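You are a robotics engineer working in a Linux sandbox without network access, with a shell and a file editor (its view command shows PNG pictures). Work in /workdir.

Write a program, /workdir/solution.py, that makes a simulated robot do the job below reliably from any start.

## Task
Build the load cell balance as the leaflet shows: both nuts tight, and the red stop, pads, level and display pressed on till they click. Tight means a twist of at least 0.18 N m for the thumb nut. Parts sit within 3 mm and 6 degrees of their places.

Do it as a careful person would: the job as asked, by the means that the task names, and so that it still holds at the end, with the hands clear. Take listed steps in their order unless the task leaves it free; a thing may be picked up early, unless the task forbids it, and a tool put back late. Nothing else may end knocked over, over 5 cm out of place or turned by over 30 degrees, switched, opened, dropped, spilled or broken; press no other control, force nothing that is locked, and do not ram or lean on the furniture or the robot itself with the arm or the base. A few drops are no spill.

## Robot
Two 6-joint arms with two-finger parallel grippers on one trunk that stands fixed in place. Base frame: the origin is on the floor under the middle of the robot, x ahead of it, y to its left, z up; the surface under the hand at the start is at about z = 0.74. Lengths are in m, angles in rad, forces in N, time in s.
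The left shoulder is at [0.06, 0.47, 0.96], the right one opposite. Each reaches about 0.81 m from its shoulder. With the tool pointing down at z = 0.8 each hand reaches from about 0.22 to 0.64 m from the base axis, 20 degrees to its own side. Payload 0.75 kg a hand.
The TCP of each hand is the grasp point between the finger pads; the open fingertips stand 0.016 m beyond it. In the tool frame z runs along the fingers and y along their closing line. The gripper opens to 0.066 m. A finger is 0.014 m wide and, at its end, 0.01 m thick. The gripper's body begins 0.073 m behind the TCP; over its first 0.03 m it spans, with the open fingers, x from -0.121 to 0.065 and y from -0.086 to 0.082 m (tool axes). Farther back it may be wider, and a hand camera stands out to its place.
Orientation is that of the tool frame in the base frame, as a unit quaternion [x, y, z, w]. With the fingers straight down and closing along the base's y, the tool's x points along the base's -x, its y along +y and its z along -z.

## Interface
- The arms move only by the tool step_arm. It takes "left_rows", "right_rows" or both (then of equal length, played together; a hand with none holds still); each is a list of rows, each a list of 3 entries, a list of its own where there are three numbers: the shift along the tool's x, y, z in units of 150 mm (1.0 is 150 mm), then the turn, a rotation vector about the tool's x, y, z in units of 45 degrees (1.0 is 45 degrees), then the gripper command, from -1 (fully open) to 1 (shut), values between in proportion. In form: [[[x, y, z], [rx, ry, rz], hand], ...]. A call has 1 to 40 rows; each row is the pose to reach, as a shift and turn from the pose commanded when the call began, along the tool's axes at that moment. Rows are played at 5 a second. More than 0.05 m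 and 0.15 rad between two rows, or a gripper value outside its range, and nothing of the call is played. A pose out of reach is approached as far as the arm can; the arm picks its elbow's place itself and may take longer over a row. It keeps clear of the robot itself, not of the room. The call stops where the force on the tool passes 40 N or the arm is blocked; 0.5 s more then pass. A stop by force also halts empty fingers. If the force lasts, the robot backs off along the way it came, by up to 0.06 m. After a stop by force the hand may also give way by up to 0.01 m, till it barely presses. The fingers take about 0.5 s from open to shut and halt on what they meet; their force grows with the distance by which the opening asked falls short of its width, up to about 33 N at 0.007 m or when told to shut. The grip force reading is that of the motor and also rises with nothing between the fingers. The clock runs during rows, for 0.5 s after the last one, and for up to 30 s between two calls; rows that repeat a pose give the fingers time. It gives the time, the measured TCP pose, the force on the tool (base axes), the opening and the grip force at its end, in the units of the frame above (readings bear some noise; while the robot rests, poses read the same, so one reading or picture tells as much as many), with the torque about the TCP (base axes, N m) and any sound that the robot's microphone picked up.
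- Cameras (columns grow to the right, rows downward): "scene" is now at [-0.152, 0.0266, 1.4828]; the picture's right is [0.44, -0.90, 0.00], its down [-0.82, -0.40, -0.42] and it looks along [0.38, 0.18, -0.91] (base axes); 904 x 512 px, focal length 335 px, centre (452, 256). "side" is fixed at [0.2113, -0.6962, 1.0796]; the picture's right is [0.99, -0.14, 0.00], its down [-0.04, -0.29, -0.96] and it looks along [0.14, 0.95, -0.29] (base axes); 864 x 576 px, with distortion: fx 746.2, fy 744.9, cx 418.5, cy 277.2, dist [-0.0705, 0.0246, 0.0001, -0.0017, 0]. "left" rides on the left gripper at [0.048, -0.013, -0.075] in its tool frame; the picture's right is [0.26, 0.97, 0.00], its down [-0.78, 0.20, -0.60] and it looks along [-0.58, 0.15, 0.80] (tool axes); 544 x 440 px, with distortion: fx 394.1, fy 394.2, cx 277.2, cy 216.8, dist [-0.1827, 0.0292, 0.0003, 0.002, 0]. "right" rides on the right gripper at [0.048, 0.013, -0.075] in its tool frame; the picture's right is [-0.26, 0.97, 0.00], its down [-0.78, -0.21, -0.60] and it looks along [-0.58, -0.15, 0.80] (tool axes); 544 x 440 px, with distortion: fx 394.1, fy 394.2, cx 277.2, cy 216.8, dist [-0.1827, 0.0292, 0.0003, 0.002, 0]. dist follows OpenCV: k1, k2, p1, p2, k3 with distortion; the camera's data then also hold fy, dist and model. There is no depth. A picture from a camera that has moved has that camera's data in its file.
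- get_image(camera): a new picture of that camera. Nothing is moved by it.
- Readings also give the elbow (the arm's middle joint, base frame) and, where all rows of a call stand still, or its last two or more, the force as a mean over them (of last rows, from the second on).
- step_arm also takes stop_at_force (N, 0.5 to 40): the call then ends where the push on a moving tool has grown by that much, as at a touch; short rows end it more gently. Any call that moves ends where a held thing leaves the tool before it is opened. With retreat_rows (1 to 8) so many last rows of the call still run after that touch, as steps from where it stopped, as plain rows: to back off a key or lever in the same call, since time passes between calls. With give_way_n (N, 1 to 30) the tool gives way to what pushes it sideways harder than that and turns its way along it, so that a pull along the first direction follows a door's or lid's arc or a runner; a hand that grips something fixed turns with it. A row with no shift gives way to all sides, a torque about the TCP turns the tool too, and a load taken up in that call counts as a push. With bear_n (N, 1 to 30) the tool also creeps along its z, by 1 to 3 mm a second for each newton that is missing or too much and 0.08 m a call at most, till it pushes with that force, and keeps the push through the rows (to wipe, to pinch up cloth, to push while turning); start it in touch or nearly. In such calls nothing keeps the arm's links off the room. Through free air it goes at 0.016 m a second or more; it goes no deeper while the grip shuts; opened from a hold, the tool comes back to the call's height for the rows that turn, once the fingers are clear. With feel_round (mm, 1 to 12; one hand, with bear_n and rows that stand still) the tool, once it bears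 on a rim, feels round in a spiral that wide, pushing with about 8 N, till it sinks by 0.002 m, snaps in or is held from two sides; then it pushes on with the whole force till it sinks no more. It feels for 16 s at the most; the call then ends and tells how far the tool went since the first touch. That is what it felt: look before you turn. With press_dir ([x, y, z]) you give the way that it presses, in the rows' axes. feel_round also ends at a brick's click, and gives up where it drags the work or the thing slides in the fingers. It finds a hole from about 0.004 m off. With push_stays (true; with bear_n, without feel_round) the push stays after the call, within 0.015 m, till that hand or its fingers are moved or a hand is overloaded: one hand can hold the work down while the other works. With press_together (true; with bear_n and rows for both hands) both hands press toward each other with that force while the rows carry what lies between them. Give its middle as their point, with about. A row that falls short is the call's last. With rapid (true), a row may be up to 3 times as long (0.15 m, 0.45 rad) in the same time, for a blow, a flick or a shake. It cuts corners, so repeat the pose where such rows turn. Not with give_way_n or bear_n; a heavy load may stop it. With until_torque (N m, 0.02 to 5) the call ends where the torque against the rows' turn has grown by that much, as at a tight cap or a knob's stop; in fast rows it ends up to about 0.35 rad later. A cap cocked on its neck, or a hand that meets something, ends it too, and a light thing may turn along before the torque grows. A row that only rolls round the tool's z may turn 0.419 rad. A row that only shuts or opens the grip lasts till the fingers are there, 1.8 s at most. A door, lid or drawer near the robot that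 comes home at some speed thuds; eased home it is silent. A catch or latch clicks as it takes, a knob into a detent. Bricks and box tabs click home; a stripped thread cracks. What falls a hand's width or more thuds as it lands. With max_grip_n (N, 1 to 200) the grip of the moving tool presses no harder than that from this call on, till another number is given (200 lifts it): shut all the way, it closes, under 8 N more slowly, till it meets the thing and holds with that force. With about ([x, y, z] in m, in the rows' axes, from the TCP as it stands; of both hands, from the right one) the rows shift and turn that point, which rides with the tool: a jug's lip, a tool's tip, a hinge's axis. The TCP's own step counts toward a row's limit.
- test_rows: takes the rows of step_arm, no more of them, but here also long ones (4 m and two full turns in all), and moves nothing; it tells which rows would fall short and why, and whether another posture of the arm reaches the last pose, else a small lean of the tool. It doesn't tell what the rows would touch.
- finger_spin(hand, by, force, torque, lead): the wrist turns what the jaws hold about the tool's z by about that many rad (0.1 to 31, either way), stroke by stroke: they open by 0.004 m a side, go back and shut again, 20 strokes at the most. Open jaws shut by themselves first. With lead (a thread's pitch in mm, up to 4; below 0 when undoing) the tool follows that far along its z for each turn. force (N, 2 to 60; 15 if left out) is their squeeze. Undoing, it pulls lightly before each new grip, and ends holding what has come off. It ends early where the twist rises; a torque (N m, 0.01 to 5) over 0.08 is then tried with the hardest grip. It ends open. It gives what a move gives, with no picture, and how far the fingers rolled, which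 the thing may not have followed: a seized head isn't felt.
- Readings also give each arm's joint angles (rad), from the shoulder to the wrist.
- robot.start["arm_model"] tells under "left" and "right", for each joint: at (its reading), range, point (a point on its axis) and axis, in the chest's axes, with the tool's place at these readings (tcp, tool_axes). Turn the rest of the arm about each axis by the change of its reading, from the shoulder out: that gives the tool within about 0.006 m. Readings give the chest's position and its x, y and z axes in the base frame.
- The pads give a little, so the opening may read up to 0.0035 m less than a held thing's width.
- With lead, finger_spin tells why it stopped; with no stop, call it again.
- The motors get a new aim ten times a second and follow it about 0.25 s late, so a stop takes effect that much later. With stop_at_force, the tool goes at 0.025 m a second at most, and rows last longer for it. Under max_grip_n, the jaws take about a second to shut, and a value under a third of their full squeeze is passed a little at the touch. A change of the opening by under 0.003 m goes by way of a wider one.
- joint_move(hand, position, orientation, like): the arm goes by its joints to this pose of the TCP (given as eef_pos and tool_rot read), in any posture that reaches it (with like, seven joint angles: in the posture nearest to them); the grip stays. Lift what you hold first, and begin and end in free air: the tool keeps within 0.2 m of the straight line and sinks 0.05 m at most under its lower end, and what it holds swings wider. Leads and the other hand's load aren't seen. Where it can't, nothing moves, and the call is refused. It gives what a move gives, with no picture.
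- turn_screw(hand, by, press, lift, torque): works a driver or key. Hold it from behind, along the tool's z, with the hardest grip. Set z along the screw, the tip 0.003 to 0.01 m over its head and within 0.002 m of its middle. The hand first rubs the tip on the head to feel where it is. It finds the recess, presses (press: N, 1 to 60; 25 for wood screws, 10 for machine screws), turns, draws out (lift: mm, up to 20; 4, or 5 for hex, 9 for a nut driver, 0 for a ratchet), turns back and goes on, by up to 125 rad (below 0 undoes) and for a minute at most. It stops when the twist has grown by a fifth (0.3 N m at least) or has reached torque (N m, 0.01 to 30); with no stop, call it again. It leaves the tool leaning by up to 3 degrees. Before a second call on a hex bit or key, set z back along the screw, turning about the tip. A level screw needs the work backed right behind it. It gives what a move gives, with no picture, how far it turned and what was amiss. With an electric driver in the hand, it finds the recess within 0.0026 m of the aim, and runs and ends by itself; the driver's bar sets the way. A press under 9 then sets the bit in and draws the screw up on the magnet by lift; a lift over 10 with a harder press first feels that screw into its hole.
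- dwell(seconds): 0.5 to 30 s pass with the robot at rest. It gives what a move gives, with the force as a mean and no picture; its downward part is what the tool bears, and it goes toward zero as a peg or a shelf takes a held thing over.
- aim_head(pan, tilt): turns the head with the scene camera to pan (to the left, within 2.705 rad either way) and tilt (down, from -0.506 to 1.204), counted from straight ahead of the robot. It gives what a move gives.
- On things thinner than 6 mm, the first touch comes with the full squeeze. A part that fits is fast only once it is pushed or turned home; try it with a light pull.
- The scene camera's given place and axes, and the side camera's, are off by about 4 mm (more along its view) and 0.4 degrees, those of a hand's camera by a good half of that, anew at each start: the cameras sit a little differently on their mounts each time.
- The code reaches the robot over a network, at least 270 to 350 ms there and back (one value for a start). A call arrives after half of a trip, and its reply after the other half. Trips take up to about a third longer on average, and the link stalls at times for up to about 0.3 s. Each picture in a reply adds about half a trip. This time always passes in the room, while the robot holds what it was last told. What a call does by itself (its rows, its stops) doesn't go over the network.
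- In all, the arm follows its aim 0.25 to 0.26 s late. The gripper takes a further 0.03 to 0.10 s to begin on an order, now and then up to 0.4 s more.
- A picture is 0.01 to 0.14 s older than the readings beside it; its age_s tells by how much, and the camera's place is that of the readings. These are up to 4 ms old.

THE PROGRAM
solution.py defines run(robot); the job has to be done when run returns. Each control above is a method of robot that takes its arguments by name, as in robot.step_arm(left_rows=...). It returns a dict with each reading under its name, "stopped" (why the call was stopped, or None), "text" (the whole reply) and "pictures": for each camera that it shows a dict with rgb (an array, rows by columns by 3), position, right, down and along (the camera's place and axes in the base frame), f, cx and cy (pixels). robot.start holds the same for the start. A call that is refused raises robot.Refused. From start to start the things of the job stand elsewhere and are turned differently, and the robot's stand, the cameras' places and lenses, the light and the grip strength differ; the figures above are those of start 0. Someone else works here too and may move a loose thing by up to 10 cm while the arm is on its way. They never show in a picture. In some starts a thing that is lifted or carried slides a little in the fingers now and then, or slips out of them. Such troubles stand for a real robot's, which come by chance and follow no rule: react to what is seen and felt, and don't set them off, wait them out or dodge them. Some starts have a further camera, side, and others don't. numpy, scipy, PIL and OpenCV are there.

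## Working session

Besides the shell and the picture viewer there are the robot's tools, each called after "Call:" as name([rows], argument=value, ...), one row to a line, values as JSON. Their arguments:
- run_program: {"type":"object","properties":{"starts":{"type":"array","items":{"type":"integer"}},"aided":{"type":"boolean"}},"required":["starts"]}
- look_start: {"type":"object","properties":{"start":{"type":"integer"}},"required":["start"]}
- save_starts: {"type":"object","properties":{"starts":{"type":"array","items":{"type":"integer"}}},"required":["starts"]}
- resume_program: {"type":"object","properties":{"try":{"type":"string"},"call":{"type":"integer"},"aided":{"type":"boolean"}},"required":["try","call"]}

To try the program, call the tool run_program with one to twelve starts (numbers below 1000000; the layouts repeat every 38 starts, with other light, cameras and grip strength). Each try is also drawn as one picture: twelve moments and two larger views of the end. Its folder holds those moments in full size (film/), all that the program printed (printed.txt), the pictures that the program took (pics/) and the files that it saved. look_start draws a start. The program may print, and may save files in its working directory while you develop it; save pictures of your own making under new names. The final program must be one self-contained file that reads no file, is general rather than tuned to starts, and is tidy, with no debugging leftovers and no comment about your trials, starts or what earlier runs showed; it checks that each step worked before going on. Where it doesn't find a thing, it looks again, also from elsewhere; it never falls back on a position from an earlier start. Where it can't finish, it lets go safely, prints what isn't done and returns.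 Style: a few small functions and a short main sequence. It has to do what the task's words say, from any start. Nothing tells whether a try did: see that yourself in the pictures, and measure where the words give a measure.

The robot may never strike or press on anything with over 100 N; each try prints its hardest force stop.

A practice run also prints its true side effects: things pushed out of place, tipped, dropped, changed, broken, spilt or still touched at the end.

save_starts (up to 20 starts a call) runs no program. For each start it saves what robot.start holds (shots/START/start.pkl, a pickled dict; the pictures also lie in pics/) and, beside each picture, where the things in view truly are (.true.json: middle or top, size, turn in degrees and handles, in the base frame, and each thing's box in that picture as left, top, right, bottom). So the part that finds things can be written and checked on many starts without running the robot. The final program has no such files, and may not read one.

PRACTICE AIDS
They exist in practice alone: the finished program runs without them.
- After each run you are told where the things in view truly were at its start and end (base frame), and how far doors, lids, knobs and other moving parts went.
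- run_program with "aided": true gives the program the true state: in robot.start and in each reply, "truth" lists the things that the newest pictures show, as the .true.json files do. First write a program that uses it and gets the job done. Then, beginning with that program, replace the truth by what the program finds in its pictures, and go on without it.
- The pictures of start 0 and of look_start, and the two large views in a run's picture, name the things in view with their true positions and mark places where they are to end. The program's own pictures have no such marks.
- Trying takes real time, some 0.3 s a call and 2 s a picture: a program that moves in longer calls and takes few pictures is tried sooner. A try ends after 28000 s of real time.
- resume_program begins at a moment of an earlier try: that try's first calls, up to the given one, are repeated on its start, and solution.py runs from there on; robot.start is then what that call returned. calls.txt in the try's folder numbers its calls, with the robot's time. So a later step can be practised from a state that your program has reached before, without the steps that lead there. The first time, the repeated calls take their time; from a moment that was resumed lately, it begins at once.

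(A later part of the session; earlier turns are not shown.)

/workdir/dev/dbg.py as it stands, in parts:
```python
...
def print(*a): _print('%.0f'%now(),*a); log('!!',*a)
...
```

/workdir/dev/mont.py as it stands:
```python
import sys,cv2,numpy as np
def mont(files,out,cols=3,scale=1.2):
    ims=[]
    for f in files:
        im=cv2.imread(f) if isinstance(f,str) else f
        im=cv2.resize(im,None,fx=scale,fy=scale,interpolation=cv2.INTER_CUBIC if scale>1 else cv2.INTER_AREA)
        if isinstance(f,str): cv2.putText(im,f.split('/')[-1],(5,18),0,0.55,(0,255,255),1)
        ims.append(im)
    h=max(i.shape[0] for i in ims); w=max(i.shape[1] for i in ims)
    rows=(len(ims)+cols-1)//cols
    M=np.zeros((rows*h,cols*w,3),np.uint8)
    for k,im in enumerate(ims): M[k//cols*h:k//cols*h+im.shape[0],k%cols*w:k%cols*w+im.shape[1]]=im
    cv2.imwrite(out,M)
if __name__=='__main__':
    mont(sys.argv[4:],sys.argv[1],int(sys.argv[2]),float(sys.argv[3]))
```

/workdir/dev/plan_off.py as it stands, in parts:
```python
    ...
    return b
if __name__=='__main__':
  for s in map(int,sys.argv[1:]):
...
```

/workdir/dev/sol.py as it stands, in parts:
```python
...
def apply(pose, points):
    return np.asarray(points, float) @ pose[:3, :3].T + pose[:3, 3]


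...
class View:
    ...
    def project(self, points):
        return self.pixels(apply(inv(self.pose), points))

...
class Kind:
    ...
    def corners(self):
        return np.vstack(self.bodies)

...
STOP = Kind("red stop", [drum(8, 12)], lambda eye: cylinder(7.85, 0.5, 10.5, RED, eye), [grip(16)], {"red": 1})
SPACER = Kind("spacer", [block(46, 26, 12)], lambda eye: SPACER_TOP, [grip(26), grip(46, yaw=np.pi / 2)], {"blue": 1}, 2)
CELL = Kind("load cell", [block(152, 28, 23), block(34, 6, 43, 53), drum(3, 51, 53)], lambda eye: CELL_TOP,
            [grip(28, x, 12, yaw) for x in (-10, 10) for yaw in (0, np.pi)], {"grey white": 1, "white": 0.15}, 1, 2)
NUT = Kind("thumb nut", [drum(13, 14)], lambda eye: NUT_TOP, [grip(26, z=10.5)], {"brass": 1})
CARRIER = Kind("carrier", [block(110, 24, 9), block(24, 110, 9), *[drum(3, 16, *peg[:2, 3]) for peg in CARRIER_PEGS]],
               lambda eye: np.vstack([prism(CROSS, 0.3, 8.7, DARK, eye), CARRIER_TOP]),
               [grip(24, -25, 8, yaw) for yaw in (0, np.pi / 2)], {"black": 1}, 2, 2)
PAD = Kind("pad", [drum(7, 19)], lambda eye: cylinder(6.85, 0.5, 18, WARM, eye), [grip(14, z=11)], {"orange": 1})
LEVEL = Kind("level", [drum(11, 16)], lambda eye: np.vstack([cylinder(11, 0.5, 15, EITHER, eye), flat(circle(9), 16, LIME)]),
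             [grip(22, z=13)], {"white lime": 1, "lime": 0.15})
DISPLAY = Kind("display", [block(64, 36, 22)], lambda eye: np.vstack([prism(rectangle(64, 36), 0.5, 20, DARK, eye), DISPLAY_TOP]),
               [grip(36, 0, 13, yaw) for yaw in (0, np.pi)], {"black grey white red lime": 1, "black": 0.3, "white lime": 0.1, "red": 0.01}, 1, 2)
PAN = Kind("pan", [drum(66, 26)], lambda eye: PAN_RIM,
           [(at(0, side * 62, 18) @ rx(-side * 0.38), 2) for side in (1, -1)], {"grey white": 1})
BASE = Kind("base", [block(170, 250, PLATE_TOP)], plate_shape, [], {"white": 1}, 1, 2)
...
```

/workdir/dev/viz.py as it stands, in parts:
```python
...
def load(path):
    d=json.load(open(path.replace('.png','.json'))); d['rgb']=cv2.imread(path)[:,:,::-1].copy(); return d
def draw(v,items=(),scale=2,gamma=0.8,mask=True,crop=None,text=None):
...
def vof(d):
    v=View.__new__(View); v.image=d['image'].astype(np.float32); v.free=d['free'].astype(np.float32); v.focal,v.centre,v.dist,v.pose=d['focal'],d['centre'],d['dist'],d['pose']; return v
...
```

```bash
cd /workdir; ls -la --time-style=full-iso runs/018_*/log.txt; grep -H '!!' runs/018_*/log.txt | cut -c1-170
```

```text
-rw-r--r-- 1 agent agent 12028 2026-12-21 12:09:25.367448629 +0000 runs/018_start0/log.txt
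-rw-r--r-- 1 agent agent 14168 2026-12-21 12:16:12.151462648 +0000 runs/018_start1/log.txt
-rw-r--r-- 1 agent agent 15477 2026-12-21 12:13:45.059457579 +0000 runs/018_start26/log.txt
-rw-r--r-- 1 agent agent  9679 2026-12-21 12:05:09.315439804 +0000 runs/018_start27/log.txt
-rw-r--r-- 1 agent agent 14090 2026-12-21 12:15:10.714788315 +0000 runs/018_start3/log.txt
-rw-r--r-- 1 agent agent  6980 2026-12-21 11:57:11.195423326 +0000 runs/018_start30/log.txt
runs/018_start0/log.txt:!! first nut: the left arm was stopped in row 2 (left hand): the held thing left the tool
runs/018_start0/log.txt:!! first nut: the first nut does not go on
runs/018_start0/log.txt:!! first nut: the left arm was stopped in row 6 (left hand): the force on the tool passed its limit at 43 N (the readings are from after the stop)
runs/018_start0/log.txt:!! first nut: the left arm was stopped in row 7 (left hand): the force on the tool passed its limit at 48 N (the readings are from after the stop)
runs/018_start0/log.txt:!! first nut: the left arm was stopped in row 6 (left hand): the force on the tool passed its limit at 40 N (the readings are from after the stop)
runs/018_start0/log.txt:!! first nut: the first nut does not go on
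runs/018_start0/log.txt:!! Not done: first nut, second spacer, carrier, second nut, pad 1, pad 2, pad 3, pad 4, level, display, pan
runs/018_start1/log.txt:!! second spacer: the left arm was stopped in row 6 (left hand): the force on the tool passed its limit at 40 N (the readings are from after the s
runs/018_start1/log.txt:!! carrier: something is in the way beside the display
runs/018_start1/log.txt:!! carrier: something is in the way beside the display
runs/018_start1/log.txt:!! second nut: the left arm was stopped in row 1 (left hand): the force on the tool passed its limit at 40 N (the readings are from after the stop
runs/018_start1/log.txt:!! second nut: the thumb nut has come off its stud
runs/018_start1/log.txt:!! second nut: the thumb nut is not where it seemed to be
runs/018_start1/log.txt:!! second nut: the thumb nut is not where it seemed to be
runs/018_start1/log.txt:!! second nut: the thumb nut is not where it seemed to be
runs/018_start1/log.txt:!! second nut: the thumb nut is not where it seemed to be
runs/018_start1/log.txt:!! Not done: second nut, pad 1, pad 2, pad 3, pad 4, level, display, pan
runs/018_start26/log.txt:!! first nut: the left arm was stopped in row 5 (left hand): the force on the tool passed its limit at 40 N (the readings are from after the stop
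runs/018_start26/log.txt:!! second nut: the thumb nut has come off its stud
runs/018_start26/log.txt:!! second nut: the thumb nut is not where it seemed to be
runs/018_start26/log.txt:!! second nut: the thumb nut is not where it seemed to be
runs/018_start26/log.txt:!! second nut: the thumb nut is not where it seemed to be
runs/018_start26/log.txt:!! second nut: no thumb nut is to be seen within reach
runs/018_start26/log.txt:!! second nut: no thumb nut is to be seen within reach
runs/018_start26/log.txt:!! Not done: second nut, pad 1, pad 2, pad 3, pad 4, level, display, pan
runs/018_start27/log.txt:!! first nut: the thumb nut has come off its stud
runs/018_start27/log.txt:!! first nut: the thumb nut has come off its stud
runs/018_start27/log.txt:!! first nut: the thumb nut is not where it seemed to be
runs/018_start27/log.txt:!! first nut: the thumb nut is not where it seemed to be
runs/018_start27/log.txt:!! first nut: the thumb nut is not where it seemed to be
runs/018_start27/log.txt:!! first nut: the thumb nut is not where it seemed to be
runs/018_start27/log.txt:!! Not done: first nut, second spacer, carrier, second nut, pad 1, pad 2, pad 3, pad 4, level, display, pan
runs/018_start3/log.txt:!! first nut: the thumb nut has come off its stud
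runs/018_start3/log.txt:!! first nut: the first nut does not go on
runs/018_start3/log.txt:!! first nut: the thumb nut is not where it seemed to be
runs/018_start3/log.txt:!! first nut: the first nut does not go on
runs/018_start3/log.txt:!! first nut: the first nut does not go on
runs/018_start3/log.txt:!! first nut: the left arm was stopped in row 6 (left hand): the force on the tool passed its limit at 40 N (the readings are from after the stop)
runs/018_start30/log.txt:!! first spacer: the spacer is not where it seemed to be
runs/018_start30/log.txt:!! first nut: the thumb nut has come off its stud
runs/018_start30/log.txt:!! first nut: the thumb nut has slid in the fingers
```

```bash
cd /workdir; for s in 0 1 3; do echo == $s; awk '/kept load cell/{f=1} f' runs/018_start$s/log.txt | awk '/!!|kept first nut/{print; exit} {print}' | grep -v found | cut -c1-150; done
```

```text
== 0
kept load cell t=234.0 cpu 26
  first nut thumb nut left 0 0 [504. 277.]
  [37] sight 0.98 63 [-1.5  1.4 -0. ] [0. 0. 0.]
  [38] sight 0.88 56 [-0.  -0.2 -0. ] [ 0.  0. -0.]
  grip 25.0 26 [-0.88  0.08  0.48]
  [39] held 0.90 43 [ 0.5 -0.4 -0.3] [4. 4. 0.]
  [40] held 0.65 31 [ 0.1 -0.  -0.1] [1. 1. 0.]
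  [41] plate True 1.00 17 [0.3 0.5 0.1] [ 0. -0.  2.]
  lined [ 1.82 -0.01  1.41] 1.58
  [42] held 0.63 29 [-0.  -0.1 -0.2] [ 1.  0. -0.]
  [43] plate True 1.00 24 [0.4 0.3 0.1] [ 0. -0.  3.]
  lined [-0.48 -1.16 -0.24] 1.58
  lower 3.0 [ 1.2  -0.21  5.33] [2.4, -3.0, 12.2] []
  lower 1.5 [ 1.3  -0.21  5.23] [1.5, -2.4, 14.1] []
  stroke 5.19 [-0.3   0.12  1.03] [-0.08, -0.16, -0.01] 24.6 False
  stroke 10.38 [1.61 0.14 5.48] [0.16, 0.29, 0.0] 24.5 False
  stroke 15.57 [1.21 0.26 3.66] [0.22, 0.38, 0.04] 24.7 False
  stroke 20.76 [-2.07  0.64 -0.96] [0.04, 0.26, 0.07] 24.7 False
  stroke 25.95 [-1.56  0.83 -0.27] [-0.07, 0.17, 0.03] 24.6 False
  stroke 31.13 [-0.96  0.74  0.27] [-0.14, 0.05, 0.08] 24.8 False
  stroke 36.31 [-0.76  0.65  0.57] [0.1, 0.23, 0.08] 24.3 False
  stroke 38.19 [-1.45  0.75  1.02] [-0.05, -0.01, -0.28] 24.8 True
  tight [0.22, 0.48, 0.27, 0.02] 0.03 [ -2.4  -11.4    5.42] []
!! first nut: the left arm was stopped in row 2 (left hand): the held thing left the tool
== 1
kept load cell t=246.8 cpu 24
  first nut thumb nut left 0 0 [402. 355.]
  [37] sight 0.97 62 [-3.2 -0.5  1.4] [ 0. -0.  0.]
  [38] sight 0.91 58 [ 0. -0. -0.] [ 0.  0. -0.]
  grip 24.6 26 [-0.37 -0.33 -1.18]
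  [39] held 0.77 36 [ 0.2 -0.1 -0.2] [ 2.  2. -0.]
  [40] held 0.64 30 [ 0.   0.1 -0.2] [-1. -0.  0.]
  [41] plate False 0.88 38 [ 2.5 -0.5 -2.5] [-1.  2.  4.]
  lined [ 0.76 -0.07  0.76] 1.11
  [42] held 0.62 29 [ 0.  -0.1 -0.2] [-1.  1. -0.]
  [43] plate False 0.88 52 [ 2.3 -0.7 -2.2] [0. 2. 6.]
  lined [0.48 0.63 0.88] 1.11
  lower 3.0 [-0.39 -0.72  5.71] [0.8, -0.2, 8.3] []
  lower 1.5 [-0.3  -0.62  5.6 ] [-8.5, 4.8, 9.6] []
  stroke 5.19 [-2.01 -0.41  0.81] [0.01, 0.08, 0.06] 24.5 False
  stroke 10.39 [-2.52 -0.09  1.82] [0.25, 0.08, 0.06] 24.6 False
  stroke 15.57 [-1.93 -0.    1.6 ] [0.39, 0.32, 0.06] 25.0 False
  stroke 20.76 [-1.73 -0.01  1.2 ] [0.38, 0.23, 0.02] 24.7 False
  stroke 25.95 [-1.74 -0.01  0.98] [0.38, 0.3, 0.04] 25.0 False
  stroke 31.14 [-1.36 -0.12  0.47] [0.48, 0.32, 0.05] 24.4 False
  stroke 36.34 [-1.58  0.08  0.56] [0.35, 0.09, -0.01] 24.6 False
  stroke 38.41 [-1.88  0.09  0.56] [-0.21, -0.25, -0.22] 24.5 True
  tight [0.34, 0.14, 0.28, 0.33] 0.05 [-1.82 -2.04  3.78] []
  [44] plate True 0.80 96 [ 0.  -0.7 -1.2] [-8.  2.  9.]
  [45] built 0.95 61 [-0.9 -0.7  0. ] [ 0. -0.  0.]
kept first nut t=402.3 cpu 29
== 3
kept load cell t=266.1 cpu 24
  first nut thumb nut left 0 0 [366. 175.]
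  [39] sight 0.92 59 [-0.6 -0.4  0.3] [0. 0. 0.]
  [40] sight 0.78 50 [ 0.1 -0.1  0.2] [ 0.  0. -0.]
  grip 24.4 26 [ 0.6  -0.11 -0.34]
  [41] held 0.83 39 [-0.1 -0.1 -0.3] [ 2. -1. -0.]
  [42] held 0.59 27 [-0.   0.1 -0. ] [-3. -3.  0.]
  [43] plate True 0.83 38 [0.6 0.4 0.2] [1. 1. 3.]
  lined [-0.48  0.36  0.76] 0.8
  [44] held 0.62 29 [ 0.  -0.2 -0.3] [ 2.  2. -0.]
  [45] plate True 0.80 45 [ 0.3 -0.2  0.4] [2. 2. 3.]
  lined [-0.29  0.18 -0.46] 0.81
  lower 3.0 [ 0.53 -0.18  4.92] [2.1, -2.0, 12.8] []
  lower 1.5 [ 0.53 -0.18  4.92] [0.5, -1.0, 14.6] []
  stroke 5.19 [-1.47  0.27 -1.42] [-0.16, -0.06, 0.06] 24.9 False
  stroke 10.38 [ 0.45 -0.1   5.25] [0.42, 0.11, 0.02] 24.3 False
  stroke 15.57 [ 0.94 -0.23 -0.85] [0.32, 0.06, 0.04] 24.8 False
  stroke 20.75 [ 1.35 -0.42 -0.08] [0.3, 0.06, 0.03] 24.5 False
  stroke 25.94 [ 0.95 -0.14 -0.14] [0.19, 0.17, 0.07] 24.7 False
  stroke 31.13 [ 0.84 -0.25 -0.22] [0.18, 0.22, 0.04] 24.5 False
  stroke 36.31 [ 1.35 -0.34  0.96] [-0.19, -0.21, 0.03] 24.6 False
  stroke 38.45 [ 0.55 -0.06  1.09] [0.19, 0.16, -0.23] 24.6 True
  tight [0.29, 0.14, 0.2, 0.17] 0.04 [-0.03 -2.21  5.88] []
!! first nut: the thumb nut has come off its stud
```

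```bash
cd /workdir; for s in 26 27 30; do echo == $s; awk '/kept load cell/{f=1} f' runs/018_start$s/log.txt | awk '/!!|kept first nut/{print; exit} {print}' | grep -E 'grip|lined|lower|stroke|tight|!!|kept' | cut -c1-150; done
```

```text
== 26
kept load cell t=243.4 cpu 28
  grip 24.5 26 [-0.   -0.17  0.52]
  grip 24.7 26 [-0.58  0.99 -0.25]
  lined [-1.22  1.51  2.08] 0.89
  lined [ 0.   -0.46 -0.92] 0.89
  lower 3.0 [ 0.83 -0.16  9.54] [1.7, -1.0, 16.6] []
  lined [-0.22  0.11  0.46] 0.85
!! first nut: the left arm was stopped in row 5 (left hand): the force on the tool passed its limit at 40 N (the readings are from after the stop)
== 27
kept load cell t=289.6 cpu 42
  grip 24.7 26 [ 0.19 -0.4   0.13]
  lined [ 0.19 -0.6   0.53] 1.56
  lined [ 0.28 -0.21  0.37] 1.57
  lower 3.0 [ 0.55 -0.13  4.93] [-0.3, 0.5, 9.3] []
  lower 1.5 [ 0.64 -0.24  4.82] [1.7, -0.5, 12.6] []
  stroke 5.19 [ 0.11 -0.36  0.61] [0.07, 0.07, -0.04] 24.7 False
  stroke 10.37 [ 1.9  -0.17  2.69] [0.16, 0.2, -0.03] 24.4 False
  stroke 15.57 [1.5  0.13 2.09] [0.1, 0.11, -0.01] 24.8 False
  stroke 20.76 [ 1.8  -0.18  1.68] [0.05, 0.26, 0.14] 24.8 False
  stroke 25.95 [ 1.59 -0.08  1.29] [0.24, 0.05, 0.0] 24.8 False
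  stroke 31.14 [ 1.49 -0.08  0.99] [-0.04, 0.19, 0.07] 24.6 False
  stroke 36.33 [1.39 0.21 0.8 ] [0.07, 0.02, 0.0] 24.9 False
  stroke 38.43 [ 0.89 -0.19  0.6 ] [0.21, 0.28, -0.16] 24.9 True
  tight [0.16, 0.1, -0.04, False] 0.0 [  4.3  -14.16   5.55] ['stopped in row 1 (left hand): the held thing left the tool; the commanded pose is now t
!! first nut: the thumb nut has come off its stud
== 30
kept load cell t=283.1 cpu 33
  grip 24.7 26 [0.52 0.23 0.41]
  lined [0.37 0.12 1.46] 1.04
  lined [-0.07 -0.34  0.12] 1.05
  lower 3.0 [0.18 0.08 6.07] [-3.7, 2.1, 8.2] []
  lower 1.5 [0.28 0.08 5.97] [-11.5, 6.8, 6.1] []
  stroke 0.01 [ 7.29 15.11  1.5 ] [-0.13, -0.09, 0.0] 0.0 True
!! first nut: the thumb nut has come off its stud
```

```bash
cd /workdir; awk '/kept load cell/{f=1} f' runs/018_start26/log.txt | grep -v found | cut -c1-130 | head -120
```

```text
kept load cell t=243.4 cpu 28
  first nut thumb nut left 20 0 [663. 262.]
  [38] sight 0.95 61 [-4.3  2.5  1.6] [ 0. -0. -0.]
  [39] sight 0.91 58 [0.3 0.5 0.1] [-0.  0. -0.]
  grip 24.5 26 [-0.   -0.17  0.52]
  [40] held 0.87 40 [-0.  -0.2 -0.1] [-1.  5. -0.]
  staging [403.16  26.06 754.  ]
  first nut thumb nut left 0 0 [403.  26.]
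  [41] sight 0.95 61 [ 3.7 -0.3 -0.3] [-0.  0.  0.]
  [42] sight 0.70 45 [-0.2  0.1  0.1] [ 0. -0.  0.]
  grip 24.7 26 [-0.58  0.99 -0.25]
  [43] held wide 0.58 26 [-1.8  0.6  3.1] [  19. -199.   -1.]
  [44] held 0.59 26 [ 0.  -0.1  0.1] [ 6. -2.  0.]
  [45] plate True 0.94 108 [-0.6  1.7  0.2] [-2. -4.  5.]
  lined [-1.22  1.51  2.08] 0.89
  [46] held 0.62 28 [-0.1 -0.1 -0. ] [ 3. -0.  0.]
  [47] plate True 0.96 109 [-0.1  0.6  0.4] [-1. -5.  3.]
  lined [ 0.   -0.46 -0.92] 0.89
  lower 3.0 [ 0.83 -0.16  9.54] [1.7, -1.0, 16.6] []
  [48] held wide 0.83 38 [ 0.2  0.5 -3.1] [-11.  38.  -1.]
  [49] plate True 0.95 108 [-0.2  0.5  0.1] [-2. -4.  2.]
  lined [-0.22  0.11  0.46] 0.85
!! first nut: the left arm was stopped in row 5 (left hand): the force on the tool passed its limit at 40 N (the readings are from
  first nut thumb nut left 0 0 [414. 184.]
  [50] sight 1.00 64 [-2.6  0.2  0.7] [-0. -0.  0.]
  [51] sight 0.97 62 [ 0.3  0.1 -0.4] [0. 0. 0.]
  grip 24.7 26 [-0.74  0.45  0.51]
  [52] held 0.80 37 [0.  0.2 0. ] [-5. -1.  0.]
  [53] held 0.54 25 [ 0.2  0.1 -0.2] [1. 1. 0.]
  [54] plate True 0.85 34 [0.6 0.3 0.4] [ 2.  1. -0.]
  lined [-0.76 -0.74 -0.2 ] 0.65
  [55] held 0.61 28 [-0.1 -0.2 -0.3] [ 3.  0. -0.]
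  [56] plate True 0.86 42 [0.5 0.5 0.1] [2. 2. 1.]
  lined [ 0.27  0.42 -0.31] 0.68
  lower 3.0 [0.3  0.51 5.53] [-11.5, 10.5, 3.4] ['stops so far: 1, the hardest at 40 N']
  lower 1.5 [0.4  0.41 5.51] [-14.1, 13.5, 3.2] ['stops so far: 1, the hardest at 40 N']
  stroke 5.19 [0.69 0.73 0.43] [0.17, 0.24, 0.06] 24.8 False
  stroke 10.37 [ 0.76  0.84 -0.07] [0.19, 0.18, 0.02] 24.8 False
  stroke 15.56 [-1.2   0.89 -0.17] [-0.14, -0.21, 0.03] 24.6 False
  stroke 20.74 [-0.68  0.9  -0.04] [0.06, 0.06, 0.05] 25.1 False
  stroke 25.93 [ 0.44  0.83 -0.6 ] [0.28, 0.08, 0.05] 24.7 False
  stroke 31.12 [ 1.26  0.85 -0.67] [0.33, 0.09, 0.04] 24.8 False
  stroke 36.32 [ 0.74  0.74 -2.1 ] [0.23, 0.13, 0.01] 24.7 False
  stroke 38.2 [-0.48  1.01 -0.43] [0.02, 0.0, -0.25] 24.8 True
  tight [0.19, 0.19, 0.19, 0.3] 0.05 [-0.09  1.41  2.98] ['stops so far: 1, the hardest at 40 N']
  [57] plate True 0.93 113 [ 0.   0.1 -0.4] [ 2. -1. -3.]
  [58] built 0.98 63 [ 0.3  0.3 -0.3] [ 0. -0. -0.]
kept first nut t=520.8 cpu 47
  second spacer spacer left 20 0 [594. 190.]
  [59] sight 0.89 102 [-2.5  2.1  0.5] [-0.  0. 80.]
  [60] sight 0.88 100 [ 0.2 -0.   0.2] [-0.  0.  1.]
  grip 25.3 26 [-1.04  0.38 -0.14]
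  [61] held 0.80 68 [ 1.   0.  -0.1] [-2.  2. -0.]
  [62] held 0.60 51 [ 0.1  0.  -0.2] [-4. -3. -1.]
  [63] plate True 0.86 87 [ 0.1 -1.1  0.1] [-0. -0. -2.]
  [64] built 0.89 16 [0.  0.1 0.1] [ 0. -0. -2.]
  lined [-3.    1.24 -2.16] 0.35
  [65] held 0.60 51 [ 0.3  0.1 -0.2] [ 7. -4.  2.]
  [66] plate True 0.89 93 [ 0.2 -1.  -0.3] [-1. -0. -4.]
  [67] built 1.00 17 [ 0. -0.  0.] [ 0. -0.  1.]
  lined [-0.33  1.15  1.1 ] 0.34
  lower 24.0 [ 0.63 -0.5  27.3 ] [14.8, -14.6, 0.0] ['stops so far: 1, the hardest at 40 N']
  [68] held 0.60 51 [ 0.  0. -0.] [2. 1. 1.]
  [69] plate True 0.85 79 [ 0.2 -1.  -0.1] [ 0. -0. -5.]
  [70] built 1.00 11 [ 0.  -0.   0.1] [ 0. -0. -2.]
  lined [-0.12 -0.54  0.35] 0.36
  lower 24.0 [ 0.47 -0.59 30.66] [-4.2, 2.3, 3.3] ['stops so far: 1, the hardest at 40 N']
  [71] held 0.59 50 [ 0.1  0.  -0. ] [-0. -1. -0.]
  [72] plate True 0.85 76 [ 0.5 -0.8  0.1] [ 0. -0. -5.]
  [73] built 1.00 11 [0.  0.2 0.1] [ 0. -0. -1.]
  lined [-0.26 -0.16 -0.06] 0.34
  lower 24.0 [-0.49 -0.2  24.68] [1.8, -1.4, 3.7] ['stops so far: 1, the hardest at 40 N']
  lower 18.4 [-1.1   0.26 18.37] [-9.5, 9.4, 1.3] ['stops so far: 1, the hardest at 40 N']
  lower 12.8 [-0.57 -0.31 15.06] [-1.4, 1.3, 3.4] ['stops so far: 1, the hardest at 40 N']
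  lower 7.2 [-0.59 -0.4   7.93] [-4.4, 4.5, 3.1] ['stops so far: 1, the hardest at 40 N']
  lower 1.6 [-0.68 -0.6   6.8 ] [13.0, -11.8, -0.7] ['stops so far: 1, the hardest at 40 N']
  [74] held 0.60 51 [-0. -0.  0.] [0. 1. 1.]
  [75] plate True 0.82 73 [ 0.3 -1.  -0. ] [ 0. -0. -4.]
  [76] built 1.00 10 [0.  0.  0.1] [ 0. -0.  0.]
  lined [-0.84 -0.91 -1.23] 0.35
  lower 24.0 [ 0.58 -0.42 24.28] [0.3, 1.1, 2.6] ['stops so far: 1, the hardest at 40 N']
  lower 18.4 [ 0.59  0.5  19.71] [19.8, -19.0, -2.4] ['stops so far: 1, the hardest at 40 N']
  lower 12.8 [ 0.64  0.32 13.37] [-0.6, 1.1, 3.9] ['stops so far: 1, the hardest at 40 N']
  lower 7.2 [0.44 0.43 8.25] [4.2, -2.7, 2.8] ['stops so far: 1, the hardest at 40 N']
  lower 1.6 [0.44 0.66 3.33] [3.7, -2.5, 3.8] ['stops so far: 1, the hardest at 40 N']
  lower -4.0 [ 0.44 -0.2  -0.22] [4.7, -3.0, 8.4] ['stops so far: 1, the hardest at 40 N']
  [77] plate True 0.86 82 [-0.3 -0.1 -0.1] [ 1.  1. -2.]
  [78] built 0.80 89 [ 0.6 -0.4 -0.2] [-0. -0.  0.]
kept second spacer t=630.3 cpu 54
  carrier carrier right 15 0 [ 408. -293.]
  [79] sight 0.83 194 [ 0.1 -2.1 -0.7] [ 1.  0. 19.]
  [80] sight 0.72 119 [ 0.  -0.4  0. ] [-1.  1.  0.]
  grip 23.0 24 [-0.02 -0.93 -0.19]
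  [81] held 0.72 83 [-1.4  0.4 -0.3] [-3.  4.  6.]
  [82] held 0.73 84 [0.1 0.3 0.1] [ 4.  3. -3.]
  [83] plate True 1.00 39 [1.  0.8 0.1] [ 0. -0. -2.]
  [84] built 0.72 72 [ 0.5 -0.2 -0.3] [-1. -0.  6.]
  lined [-0.48 -1.32 -5.08] 0.39
  [85] held 0.71 82 [0.  0.1 0.1] [ 1.  0. -1.]
  [86] plate True 1.00 30 [0.1 0.1 0. ] [-0. -0.  0.]
  [87] built 0.60 59 [-0.2 -0.  -0. ] [-0. -0. -1.]
  lined [-0.33  0.58 -0.65] 0.41
  lower 12.5 [ 0.03 -0.44 11.73] [4.0, 7.2, 3.1] ['stops so far: 1, the hardest at 40 N']
  lower 7.0 [-0.09 -0.15  6.44] [2.7, 6.1, 2.5] ['stops so far: 1, the hardest at 40 N']
  lower 1.5 [-0.89 -0.98  0.66] [-12.3, -17.2, 0.2] ['stops so far: 1, the hardest at 40 N']
  lower -4.0 [-0.59 -0.79  0.55] [-4.9, -5.0, 7.5] ['stops so far: 1, the hardest at 40 N']
  [88] plate True 1.00 29 [-0.  -0.1  0. ] [-0. -0.  0.]
  [89] built 0.72 120 [-0.3  0.1  0.6] [-2.  1.  3.]
kept carrier t=693.0 cpu 60
  second nut thumb nut right 35 0 [ 681. -131.]
  [90] sight 0.95 61 [-5.7  2.2 -0. ] [-0.  0.  0.]
  [91] sight 0.94 60 [ 0.   0.2 -0.3] [-0.  0. -0.]
  grip 24.4 26 [-0.92 -0.6  -0.3 ]
  [92] held 0.82 37 [ 0.5 -0.7  0.1] [-8.  4. -0.]
  staging [403.16  26.06 754.  ]
  second nut thumb nut right 15 0 [403.  26.]
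  [93] sight 0.97 62 [ 1.3  0.9 -0. ] [-0.  0. -0.]
  [94] sight 0.91 58 [-0.2 -0.2  0. ] [ 0.  0. -0.]
  grip 24.9 26 [-0.54  0.69 -0.71]
  [95] held 0.85 40 [0.4 0.6 0.2] [4. 3. 0.]
```

```bash
cd /workdir; cat dev/viz.py; awk '/kept first nut/{f=1} f' runs/018_start1/log.txt | grep -v found | cut -c1-130 | head -130
```

```text
import sys; sys.path.insert(0,'/workdir/dev')
from sol import *
from mont import mont
import pickle, json
np.set_printoptions(precision=3,suppress=True,linewidth=220)
def load(path):
    d=json.load(open(path.replace('.png','.json'))); d['rgb']=cv2.imread(path)[:,:,::-1].copy(); return d
def draw(v,items=(),scale=2,gamma=0.8,mask=True,crop=None,text=None):
    im=(255*(v.image[:,:,::-1]/255)**gamma)
    if mask: im=im*(1-0.25*(1-v.free[...,None]))+(1-v.free[...,None])*np.array([50,0,0])
    im=cv2.resize(np.clip(im,0,255).astype(np.uint8),None,fx=scale,fy=scale,interpolation=cv2.INTER_CUBIC)
    cols=[(255,0,255),(0,255,255),(255,255,0),(0,0,255)]
    for k,(shape,pose) in enumerate(items):
        _,uv,n,c,ok=v.outline(shape,inv(v.pose)@pose)
        for u,o in zip(uv,ok):
            if abs(u).max()<2000 and (o or not mask): cv2.circle(im,tuple(np.round(((u+.5)*scale-.5)*16).astype(int)),18,cols[k%4],-1,cv2.LINE_AA,4)
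    if crop is not None:
        u,w=crop; u=np.array(u)*scale; x0,y0=np.clip((u-w*scale/2).astype(int),0,np.array(im.shape[1::-1])-w*scale); im=im[y0:y0+w*scale,x0:x0+w*scale].copy()
    if text: cv2.putText(im,text,(4,16),0,0.5,(0,255,255),1,cv2.LINE_AA)
    return im
def vof(d):
    v=View.__new__(View); v.image=d['image'].astype(np.float32); v.free=d['free'].astype(np.float32); v.focal,v.centre,v.dist,v.pose=d['focal'],d['centre'],d['dist'],d['pose']; return v
def logof(n):
    import glob; return pickle.load(open(glob.glob('/workdir/runs/%03d_*/log.pkl'%n)[0],'rb'))
kept first nut t=402.3 cpu 29
  second spacer spacer left 5 0 [498. 367.]
  [46] sight 0.90 103 [ 3.4 -3.   2.5] [ -0.  -0. 137.]
  [47] sight 0.88 100 [-0.1  0.1  0.2] [-0.  0.  1.]
  grip 25.4 26 [ 0.   -1.03 -0.7 ]
  [48] held 0.80 72 [ 0.  -1.  -0.2] [-9. -4.  7.]
  [49] held 0.67 60 [-0.   0.1  0. ] [-4.  4. -9.]
  [50] plate True 0.80 57 [-1.  -0.8 -0.2] [ 1. -0.  3.]
  [51] built 0.92 22 [ 0.  -0.5  0.1] [ 0. -0. -2.]
  lined [-1.7   1.26  0.87] 0.48
  [52] held 0.62 57 [ 0.5  0.  -0.8] [ -2. -18.   4.]
  [53] plate True 0.93 40 [-0.6 -0.4  0.2] [2. 1. 2.]
  [54] built 1.00 18 [0.  0.1 0.1] [ 0. -0. -1.]
  lined [-0.36  2.45 -3.72] 0.49
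  lower 24.0 [-0.38  1.5  18.88] [-6.3, 8.3, 2.3] []
!! second spacer: the left arm was stopped in row 6 (left hand): the force on the tool passed its limit at 40 N (the readings are 
  second spacer spacer left 5 0 [489. 193.]
  [55] sight 0.94 107 [-0.7 -1.5  1.4] [ -0.  -0. -20.]
  [56] sight 0.91 104 [0.1 0.1 0.2] [-0. -1. -1.]
  grip 25.5 26 [-1.9   0.03  0.22]
  [57] held 0.90 81 [-0.5 -0.3 -0.1] [-3. -2. -2.]
  [58] held 0.63 57 [-0.1  0.  -0.1] [ 5. 12. -7.]
  [59] plate True 0.82 55 [-0.7  0.  -0.1] [1. 0. 2.]
  [60] built 1.00 13 [ 0.  -0.   0.1] [ 0. -0. -0.]
  lined [-0.51 -0.27  3.06] 0.5
  [61] held 0.70 63 [-0.4  0.  -0.6] [ 3. 18.  0.]
  [62] plate True 0.98 42 [-0.3  0.2  0.1] [2. 1. 2.]
  [63] built 1.00 10 [0.  0.1 0. ] [-0. -0.  3.]
  lined [-0.44 -0.27  0.49] 0.47
  lower 24.0 [ 0.04  1.95 19.28] [5.1, -7.5, 4.1] ['stops so far: 1, the hardest at 40 N']
  lower 18.4 [ 0.03  2.03 16.34] [18.5, -23.2, -1.1] ['stops so far: 1, the hardest at 40 N']
  lower 12.8 [ 1.04  0.73 12.04] [-19.7, 25.1, 2.3] ['stops so far: 1, the hardest at 40 N']
  lower 7.2 [-0.05  1.96  0.66] [12.8, -13.9, 3.5] ['stops so far: 1, the hardest at 40 N']
  lower 1.6 [-0.04  1.67  0.48] [-13.2, 16.3, 1.0] ['stops so far: 1, the hardest at 40 N']
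  lower -4.0 [ 0.24  1.67 -0.83] [-0.5, 2.7, 12.0] ['stops so far: 1, the hardest at 40 N']
  [64] plate True 1.00 47 [-0.1  0.3  0.4] [2. 1. 1.]
  [65] built 0.88 100 [ 1.8  0.1 -0.4] [ 0. -0.  1.]
kept second spacer t=531.0 cpu 40
  carrier display left 30 -0.3 [555.  40.]
  [66] sight 0.86 156 [ 1.8 -2.3  1.3] [ 0. -2. 55.]
  [67] sight 0.62 103 [-0.7 -0.6  0.8] [-1. -1. -8.]
!! carrier: something is in the way beside the display
  carrier display left 30 -0.3 [555.  40.]
  [68] sight 0.89 162 [ 1.7 -2.3  0.8] [ 1. -1. 55.]
  [69] sight 0.71 130 [-0.2 -0.1  1. ] [-0. -1.  0.]
!! carrier: something is in the way beside the display
  carrier carrier right 5 0 [ 339. -182.]
  [70] sight 0.83 186 [-3.5  0.5 -0.4] [ -0.  -0. -28.]
  [71] sight 0.62 98 [ 0.7 -0.  -0.6] [-0. -1.  0.]
  grip 23.2 24 [-1.14  1.97  0.05]
  [72] held 0.78 100 [ 0.9  1.6 -0.3] [-2. -6. -4.]
  [73] held 0.75 97 [-0.1  0.   0. ] [-4.  4. -2.]
  [74] plate True 1.00 36 [-0.6 -0.3 -0.2] [-1.  0.  9.]
  [75] built 0.00 0 [ 0. -0. -0.] [-0. -0.  0.]
  lined [-0.19  1.07 -0.25] 0.55
  [76] held 0.81 104 [-0. -0. -0.] [-1.  1.  0.]
  [77] plate True 1.00 37 [-0.1  0.4 -0.1] [-0. -0.  1.]
  [78] built 0.00 0 [0. 0. 0.] [0. 0. 0.]
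  lined [0.04 2.35 2.76] 0.58
  lower 12.5 [-0.79  0.59 14.38] [-0.6, 0.2, 4.6] ['stops so far: 1, the hardest at 40 N']
  lower 7.0 [-0.3   0.83  6.87] [1.5, 3.2, 3.4] ['stops so far: 1, the hardest at 40 N']
  lower 1.5 [0.3  1.07 2.38] [3.2, 5.1, 2.1] ['stops so far: 1, the hardest at 40 N']
  lower -4.0 [ 0.48  1.   -1.14] [9.3, 9.6, 10.5] ['stops so far: 1, the hardest at 40 N']
  [79] plate True 1.00 53 [-0.1  0.4 -0.3] [-0.  1.  0.]
  [80] built 0.73 116 [ 1.7 -0.7 -0.2] [ 0. -0.  6.]
kept carrier t=659.3 cpu 65
  second nut thumb nut left 5 0 [465. 262.]
  [81] sight 0.80 51 [-1.9  1.   1.6] [-0. -0.  0.]
  [82] sight 0.88 56 [-0.  0.  0.] [ 0.  0. -0.]
!! second nut: the left arm was stopped in row 1 (left hand): the force on the tool passed its limit at 40 N (the readings are fro
  second nut thumb nut left 5 0 [480. 253.]
  [83] sight 0.95 61 [-0.  -1.1  1.5] [ 0. -0.  0.]
  [84] sight 1.00 64 [-0.   0.1  0. ] [0. 0. 0.]
  grip 24.7 26 [-0.    2.9   1.47]
  [85] held 0.80 37 [1.3 2.4 0.8] [-5.  7.  3.]
  [86] held 0.64 30 [ 0.2  0.5 -0.2] [11. -2.  0.]
  [87] plate True 1.00 32 [ 0.3 -0.1  0.1] [-1. -0.  5.]
  [88] built 0.83 90 [0.  0.1 0.1] [ 0. -1.  4.]
  lined [ 2.67 -0.56  4.09] 0.58
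  [89] held 0.66 31 [ 0.1  0.1 -0.1] [10. -2.  0.]
  [90] plate True 1.00 29 [ 0.5 -0.4  0.2] [-1. -0.  4.]
  [91] built 0.82 84 [-0.1  0.2  0.4] [ 0. -1. -1.]
  lined [ 0.34  0.36 -1.46] 0.61
  lower 3.0 [ 7.12 -8.45  1.86] [-11.6, 13.6, 9.4] ['stops so far: 2, the hardest at 40 N']
  lower 1.5 [-3.85  3.95  5.39] [12.0, -17.6, 0.5] ['stops so far: 2, the hardest at 40 N']
  stroke 2.39 [-4.12  5.25  6.53] [0.27, 0.22, 0.02] 24.7 False
  stroke 4.78 [-0.78 -0.65  1.6 ] [-0.15, 0.23, -0.01] 25.0 False
  stroke 7.17 [0.41 0.16 2.03] [0.21, 0.51, 0.01] 24.6 False
  stroke 9.56 [ 0.57 -1.53  4.51] [0.29, 0.67, -0.01] 24.4 False
  stroke 11.95 [ 1.29 -1.08 -1.89] [0.29, 0.67, 0.03] 24.5 False
  stroke 14.34 [ 1.76 -2.28  2.3 ] [0.23, 0.55, 0.04] 24.7 False
  stroke 14.39 [ 1.86 -2.05 -2.38] [0.61, 0.43, -0.1] 24.3 True
  tight [0.01, 0.08, 0.13, 0.06] 0.02 [ 2.94 -9.79  6.72] ['stops so far: 2, the hardest at 40 N']
  stroke 16.77 [  3.58 -13.9   11.05] [-0.3, -0.1, 0.08] 24.4 False
!! second nut: the thumb nut has come off its stud
  second nut thumb nut left 15 0 [684. 433.]
  [92] sight 0.16 10 [ 9.5 -0.5  0. ] [-0.  0. -0.]
!! second nut: the thumb nut is not where it seemed to be
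  second nut thumb nut right 5 0 [513. -86.]
  [93] sight 0.05 3 [ 20.2 -27.6   0.1] [-0.  0.  0.]
!! second nut: the thumb nut is not where it seemed to be
  second nut thumb nut right 5 0 [513. -89.]
  [94] sight 0.06 4 [ 21.3 -24.4   0. ] [ 0.  0. -0.]
!! second nut: the thumb nut is not where it seemed to be
  second nut thumb nut left 20 0 [696. 436.]
  [95] sight 0.16 10 [-4.7 -3.9 -0. ] [-0. -0. -0.]
!! second nut: the thumb nut is not where it seemed to be
kept second nut t=1038.8 cpu 112
!! Not done: second nut, pad 1, pad 2, pad 3, pad 4, level, display, pan
```

```bash
cd /workdir; cat > dev/lags.py <<'EOF'
import pickle,sys,glob,os,numpy as np
np.set_printoptions(precision=0,suppress=True,linewidth=200)
for r in sys.argv[1:]:
    print(r)
    for f in sorted(glob.glob(f'runs/{r}/*.pkl'),key=os.path.getmtime):
        if 'notes' in f: continue
        d=pickle.load(open(f,'rb')); print('%-14s'%os.path.basename(f)[:-4],*[(a['lag'].T*1000).round().astype(int).tolist() for a in d['arms']][:1])
EOF
python3 dev/lags.py 018_start1 018_start26 018_start0 018_start3; sed -n 1,5p runs/018_start1/calls.txt; ls runs/018_start1 | head -30; ls runs/018_start1/pics | head
```

```text
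018_start1
red stop       [[-1, 2], [-52, -8], [-11, 0], [0, 2], [-4, 2], [0, 1]]
first spacer   [[-2, 3], [-45, -4], [-14, -4], [-2, 5], [0, 5], [-2, 3]]
load cell      [[-2, 2], [-46, -12], [-6, -1], [-1, 2], [-9, 0], [-4, -1]]
first nut      [[-3, 2], [-29, -4], [-12, -3], [-2, 0], [-2, 7], [6, 6]]
second spacer  [[-2, 2], [-50, -1], [-17, 19], [-2, 0], [-5, 5], [0, 1]]
carrier        [[4, 0], [-32, 56], [-69, -6], [6, 6], [-5, 34], [2, 15]]
second nut     [[-4, -14], [1, 30], [-36, -8], [12, 28], [0, 12], [5, -5]]
018_start26
red stop       [[-1, 3], [-52, -6], [-10, -2], [-4, 3], [-2, 3], [-1, 1]]
first spacer   [[-3, 2], [-53, -9], [-10, 2], [-3, 1], [-5, 4], [-4, 2]]
load cell      [[-1, 3], [-62, -14], [3, 0], [-4, -1], [-3, -8], [-5, 1]]
first nut      [[-2, 3], [-35, -11], [-10, 4], [-1, 2], [-8, 3], [10, 3]]
second spacer  [[-2, 1], [-35, 6], [-3, 21], [-10, -4], [-8, 8], [20, 27]]
carrier        [[-2, 5], [-25, 6], [-13, 21], [-10, 6], [-8, 0], [25, 27]]
second nut     [[7, 8], [-7, 26], [-25, 13], [2, 14], [-11, -4], [34, 27]]
018_start0
red stop       [[-6, 0], [-40, -5], [-13, 0], [0, 1], [-5, 5], [-4, -2]]
first spacer   [[-2, 0], [-38, -4], [-10, 0], [-1, 4], [0, 3], [-6, 3]]
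load cell      [[-3, 0], [-43, -9], [-4, 2], [0, 2], [-8, -2], [-1, 1]]
first nut      [[-3, 5], [-42, 7], [-8, 5], [-2, -1], [-10, 4], [-3, 4]]
018_start3
red stop       [[-2, 2], [-53, -5], [-15, -2], [0, 1], [-2, 3], [-2, 1]]
first spacer   [[-1, 3], [-48, -7], [-18, -4], [0, 1], [-3, 5], [-3, 4]]
load cell      [[-1, 1], [-50, -13], [-12, -4], [-2, 3], [-3, 4], [-5, 2]]
first nut      [[-19, 29], [-31, 48], [1, 15], [-12, 22], [-27, -6], [13, 28]]
1 1.0 s joint_move
2 2.0 s joint_move
3 4.9 s step_arm
4 10.2 s step_arm
5 11.7 s aim_head
calls.txt
carrier.pkl
film
film.png
first nut.pkl
first spacer.pkl
load cell.pkl
log.txt
notes.pkl
pics
printed.txt
red stop.pkl
second nut.pkl
second spacer.pkl
solution.py
000_left.json
000_left.png
000_right.json
000_right.png
000_scene.json
000_scene.png
000_side.json
000_side.png
007_scene.json
007_scene.png
```

```bash
cd /workdir; cat > dev/notes.py <<'EOF'
from viz import *
K={k.name:k for k in (STOP,SPACER,CELL,NUT,CARRIER,PAD,LEVEL,DISPLAY,PAN,BASE)}
def notes(run):
    f=open(f'/workdir/runs/{run}/notes.pkl','rb'); out=[]
    while True:
        try: out.append(pickle.load(f))
        except Exception: return out
def view(d):
    return vof(dict(d,image=cv2.imdecode(d['jpg'],1),free=cv2.imdecode(d['free'],0)))
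def pic(d,label='',crop=300,scale=1.4):
    v=view(d); k=K[d['kind']]; u=v.project(apply(d['fit'],k.corners.mean(0)))
    im=draw(v,[(k.shape,d['fit'])],scale=2,crop=(u,crop) if crop else None)
    im=cv2.resize(im,None,fx=scale/2,fy=scale/2,interpolation=cv2.INTER_AREA)
    cv2.putText(im,'%s %s %.2f %d'%(label,d['tag'],d['share'],d['hits']),(4,14),0,0.45,(0,255,255),1,cv2.LINE_AA); return im
if __name__=='__main__':
    ims=[]; crop=int(sys.argv[1])
    for a in sys.argv[2:]:
        run,ids=a.split(':'); r,s=run.split('/'); N=notes('%03d_start%s'%(int(r),s))
        ims+=[pic(N[int(i)],run+':'+i,crop,420/crop if crop else 0.8) for i in ids.split(',')]
    cols=min(len(ims),3 if len(ims)<=9 else 4)
    while len(ims)%cols: ims.append(ims[0]*0)
    cv2.imwrite('/tmp/n.png',np.vstack([np.hstack(ims[i:i+cols]) for i in range(0,len(ims),cols)]))
EOF
dev/py dev/notes.py 0 18/26:42,43,48 18/1:66,67,75,41,82,86; sed -n '/\[95\]/,/!!/p' runs/018_start26/log.txt | cut -c1-110; grep -B4 '!! first spacer' runs/018_start30/log.txt
```

```text
  [95] held 0.85 40 [0.4 0.6 0.2] [4. 3. 0.]
  [96] held 0.72 34 [-0.1 -0.   0. ] [ 4. -1. -0.]
  [97] plate True 0.97 63 [-0.6  0.1 -0.2] [-0.  0. -0.]
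  [98] built 0.73 87 [0.  0.1 0.1] [1. 1. 1.]
  lined [-1.51 -0.07 -0.03] 0.47
  [99] held 0.79 37 [-0. -0.  0.] [ 2.  2. -0.]
  [100] plate True 0.98 41 [-0.1  0.4 -0.2] [-0. -0. -0.]
  [101] built 0.71 66 [0.2 0.1 0.3] [-0.  0. -1.]
  lined [-0.51 -0.39  0.62] 0.48
  lower 3.0 [1.32 0.98 9.09] [16.4, 19.2, 0.5] ['stops so far: 1, the hardest at 40 N']
  [102] held 0.74 35 [ 0.5  0.3 -0.2] [1. 5. 0.]
  [103] plate True 0.96 45 [-0.   0.1  0.1] [-0. -0.  0.]
  [104] built 0.76 70 [-0.  -0.2 -0. ] [-0.  1. -3.]
  lined [ 0.07 -0.06 -0.66] 0.51
  lower 3.0 [1.67 0.8  8.49] [-1.9, -1.1, 3.9] ['stops so far: 1, the hardest at 40 N']
  [105] held 0.77 37 [ 0.2  0.  -0.2] [ 2. -1. -0.]
  [106] plate True 1.00 40 [ 0.   0.1 -0.1] [-0. -0.  0.]
  [107] built 0.77 70 [-0.  -0.  -0.1] [-0.  1. -0.]
  lined [-1.2   0.16  0.78] 0.49
  lower 3.0 [2.24 3.38 7.  ] [13.3, 16.2, 8.3] ['stops so far: 1, the hardest at 40 N']
  [108] held wide 0.82 40 [-1.  -0.5 -0.1] [-63. 172.  -4.]
  [109] plate True 1.00 46 [0.  0.1 0. ] [ 0. -0.  0.]
  [110] built 0.72 68 [-0.  -0.   0.1] [ 0.  1. -0.]
  lined [-2.03 -0.23 -2.06] 0.89
  lower 3.0 [2.33 1.72 7.45] [-11.5, -14.0, 3.5] ['stops so far: 1, the hardest at 40 N']
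  [111] held 0.78 38 [ 0.1 -0.  -0.1] [-1.  4. -0.]
  [112] plate True 0.87 26 [0.2 0.3 0.3] [1. 0. 1.]
  [113] built 0.62 69 [ 0.1 -0.   0.2] [ 1.  1. -1.]
  lined [-0.43 -0.13 -0.82] 0.87
  lower 3.0 [ 0.6  -0.48  5.03] [2.6, 1.5, 11.6] ['stops so far: 1, the hardest at 40 N']
  lower 1.5 [ 0.6  -0.48  5.03] [-3.8, -4.8, 11.0] ['stops so far: 1, the hardest at 40 N']
  stroke 1.84 [0.79 0.12 0.22] [0.01, 0.11, -0.04] 26.1 True
  tight [0.04, False, 0.02, 0.04] 0.01 [10.35  2.34 16.62] ['stops so far: 1, the hardest at 40 N']
!! second nut: the thumb nut has come off its stud
kept red stop t=122.7 cpu 12
  first spacer spacer left 0 0 [588. 421.]
  [19] sight 0.90 103 [-1.5  0.6  2.8] [   0.   -0. -102.]
  [20] sight 0.00 0 [-0.  0.  0.] [-0.  0.  0.]
!! first spacer: the spacer is not where it seemed to be
```

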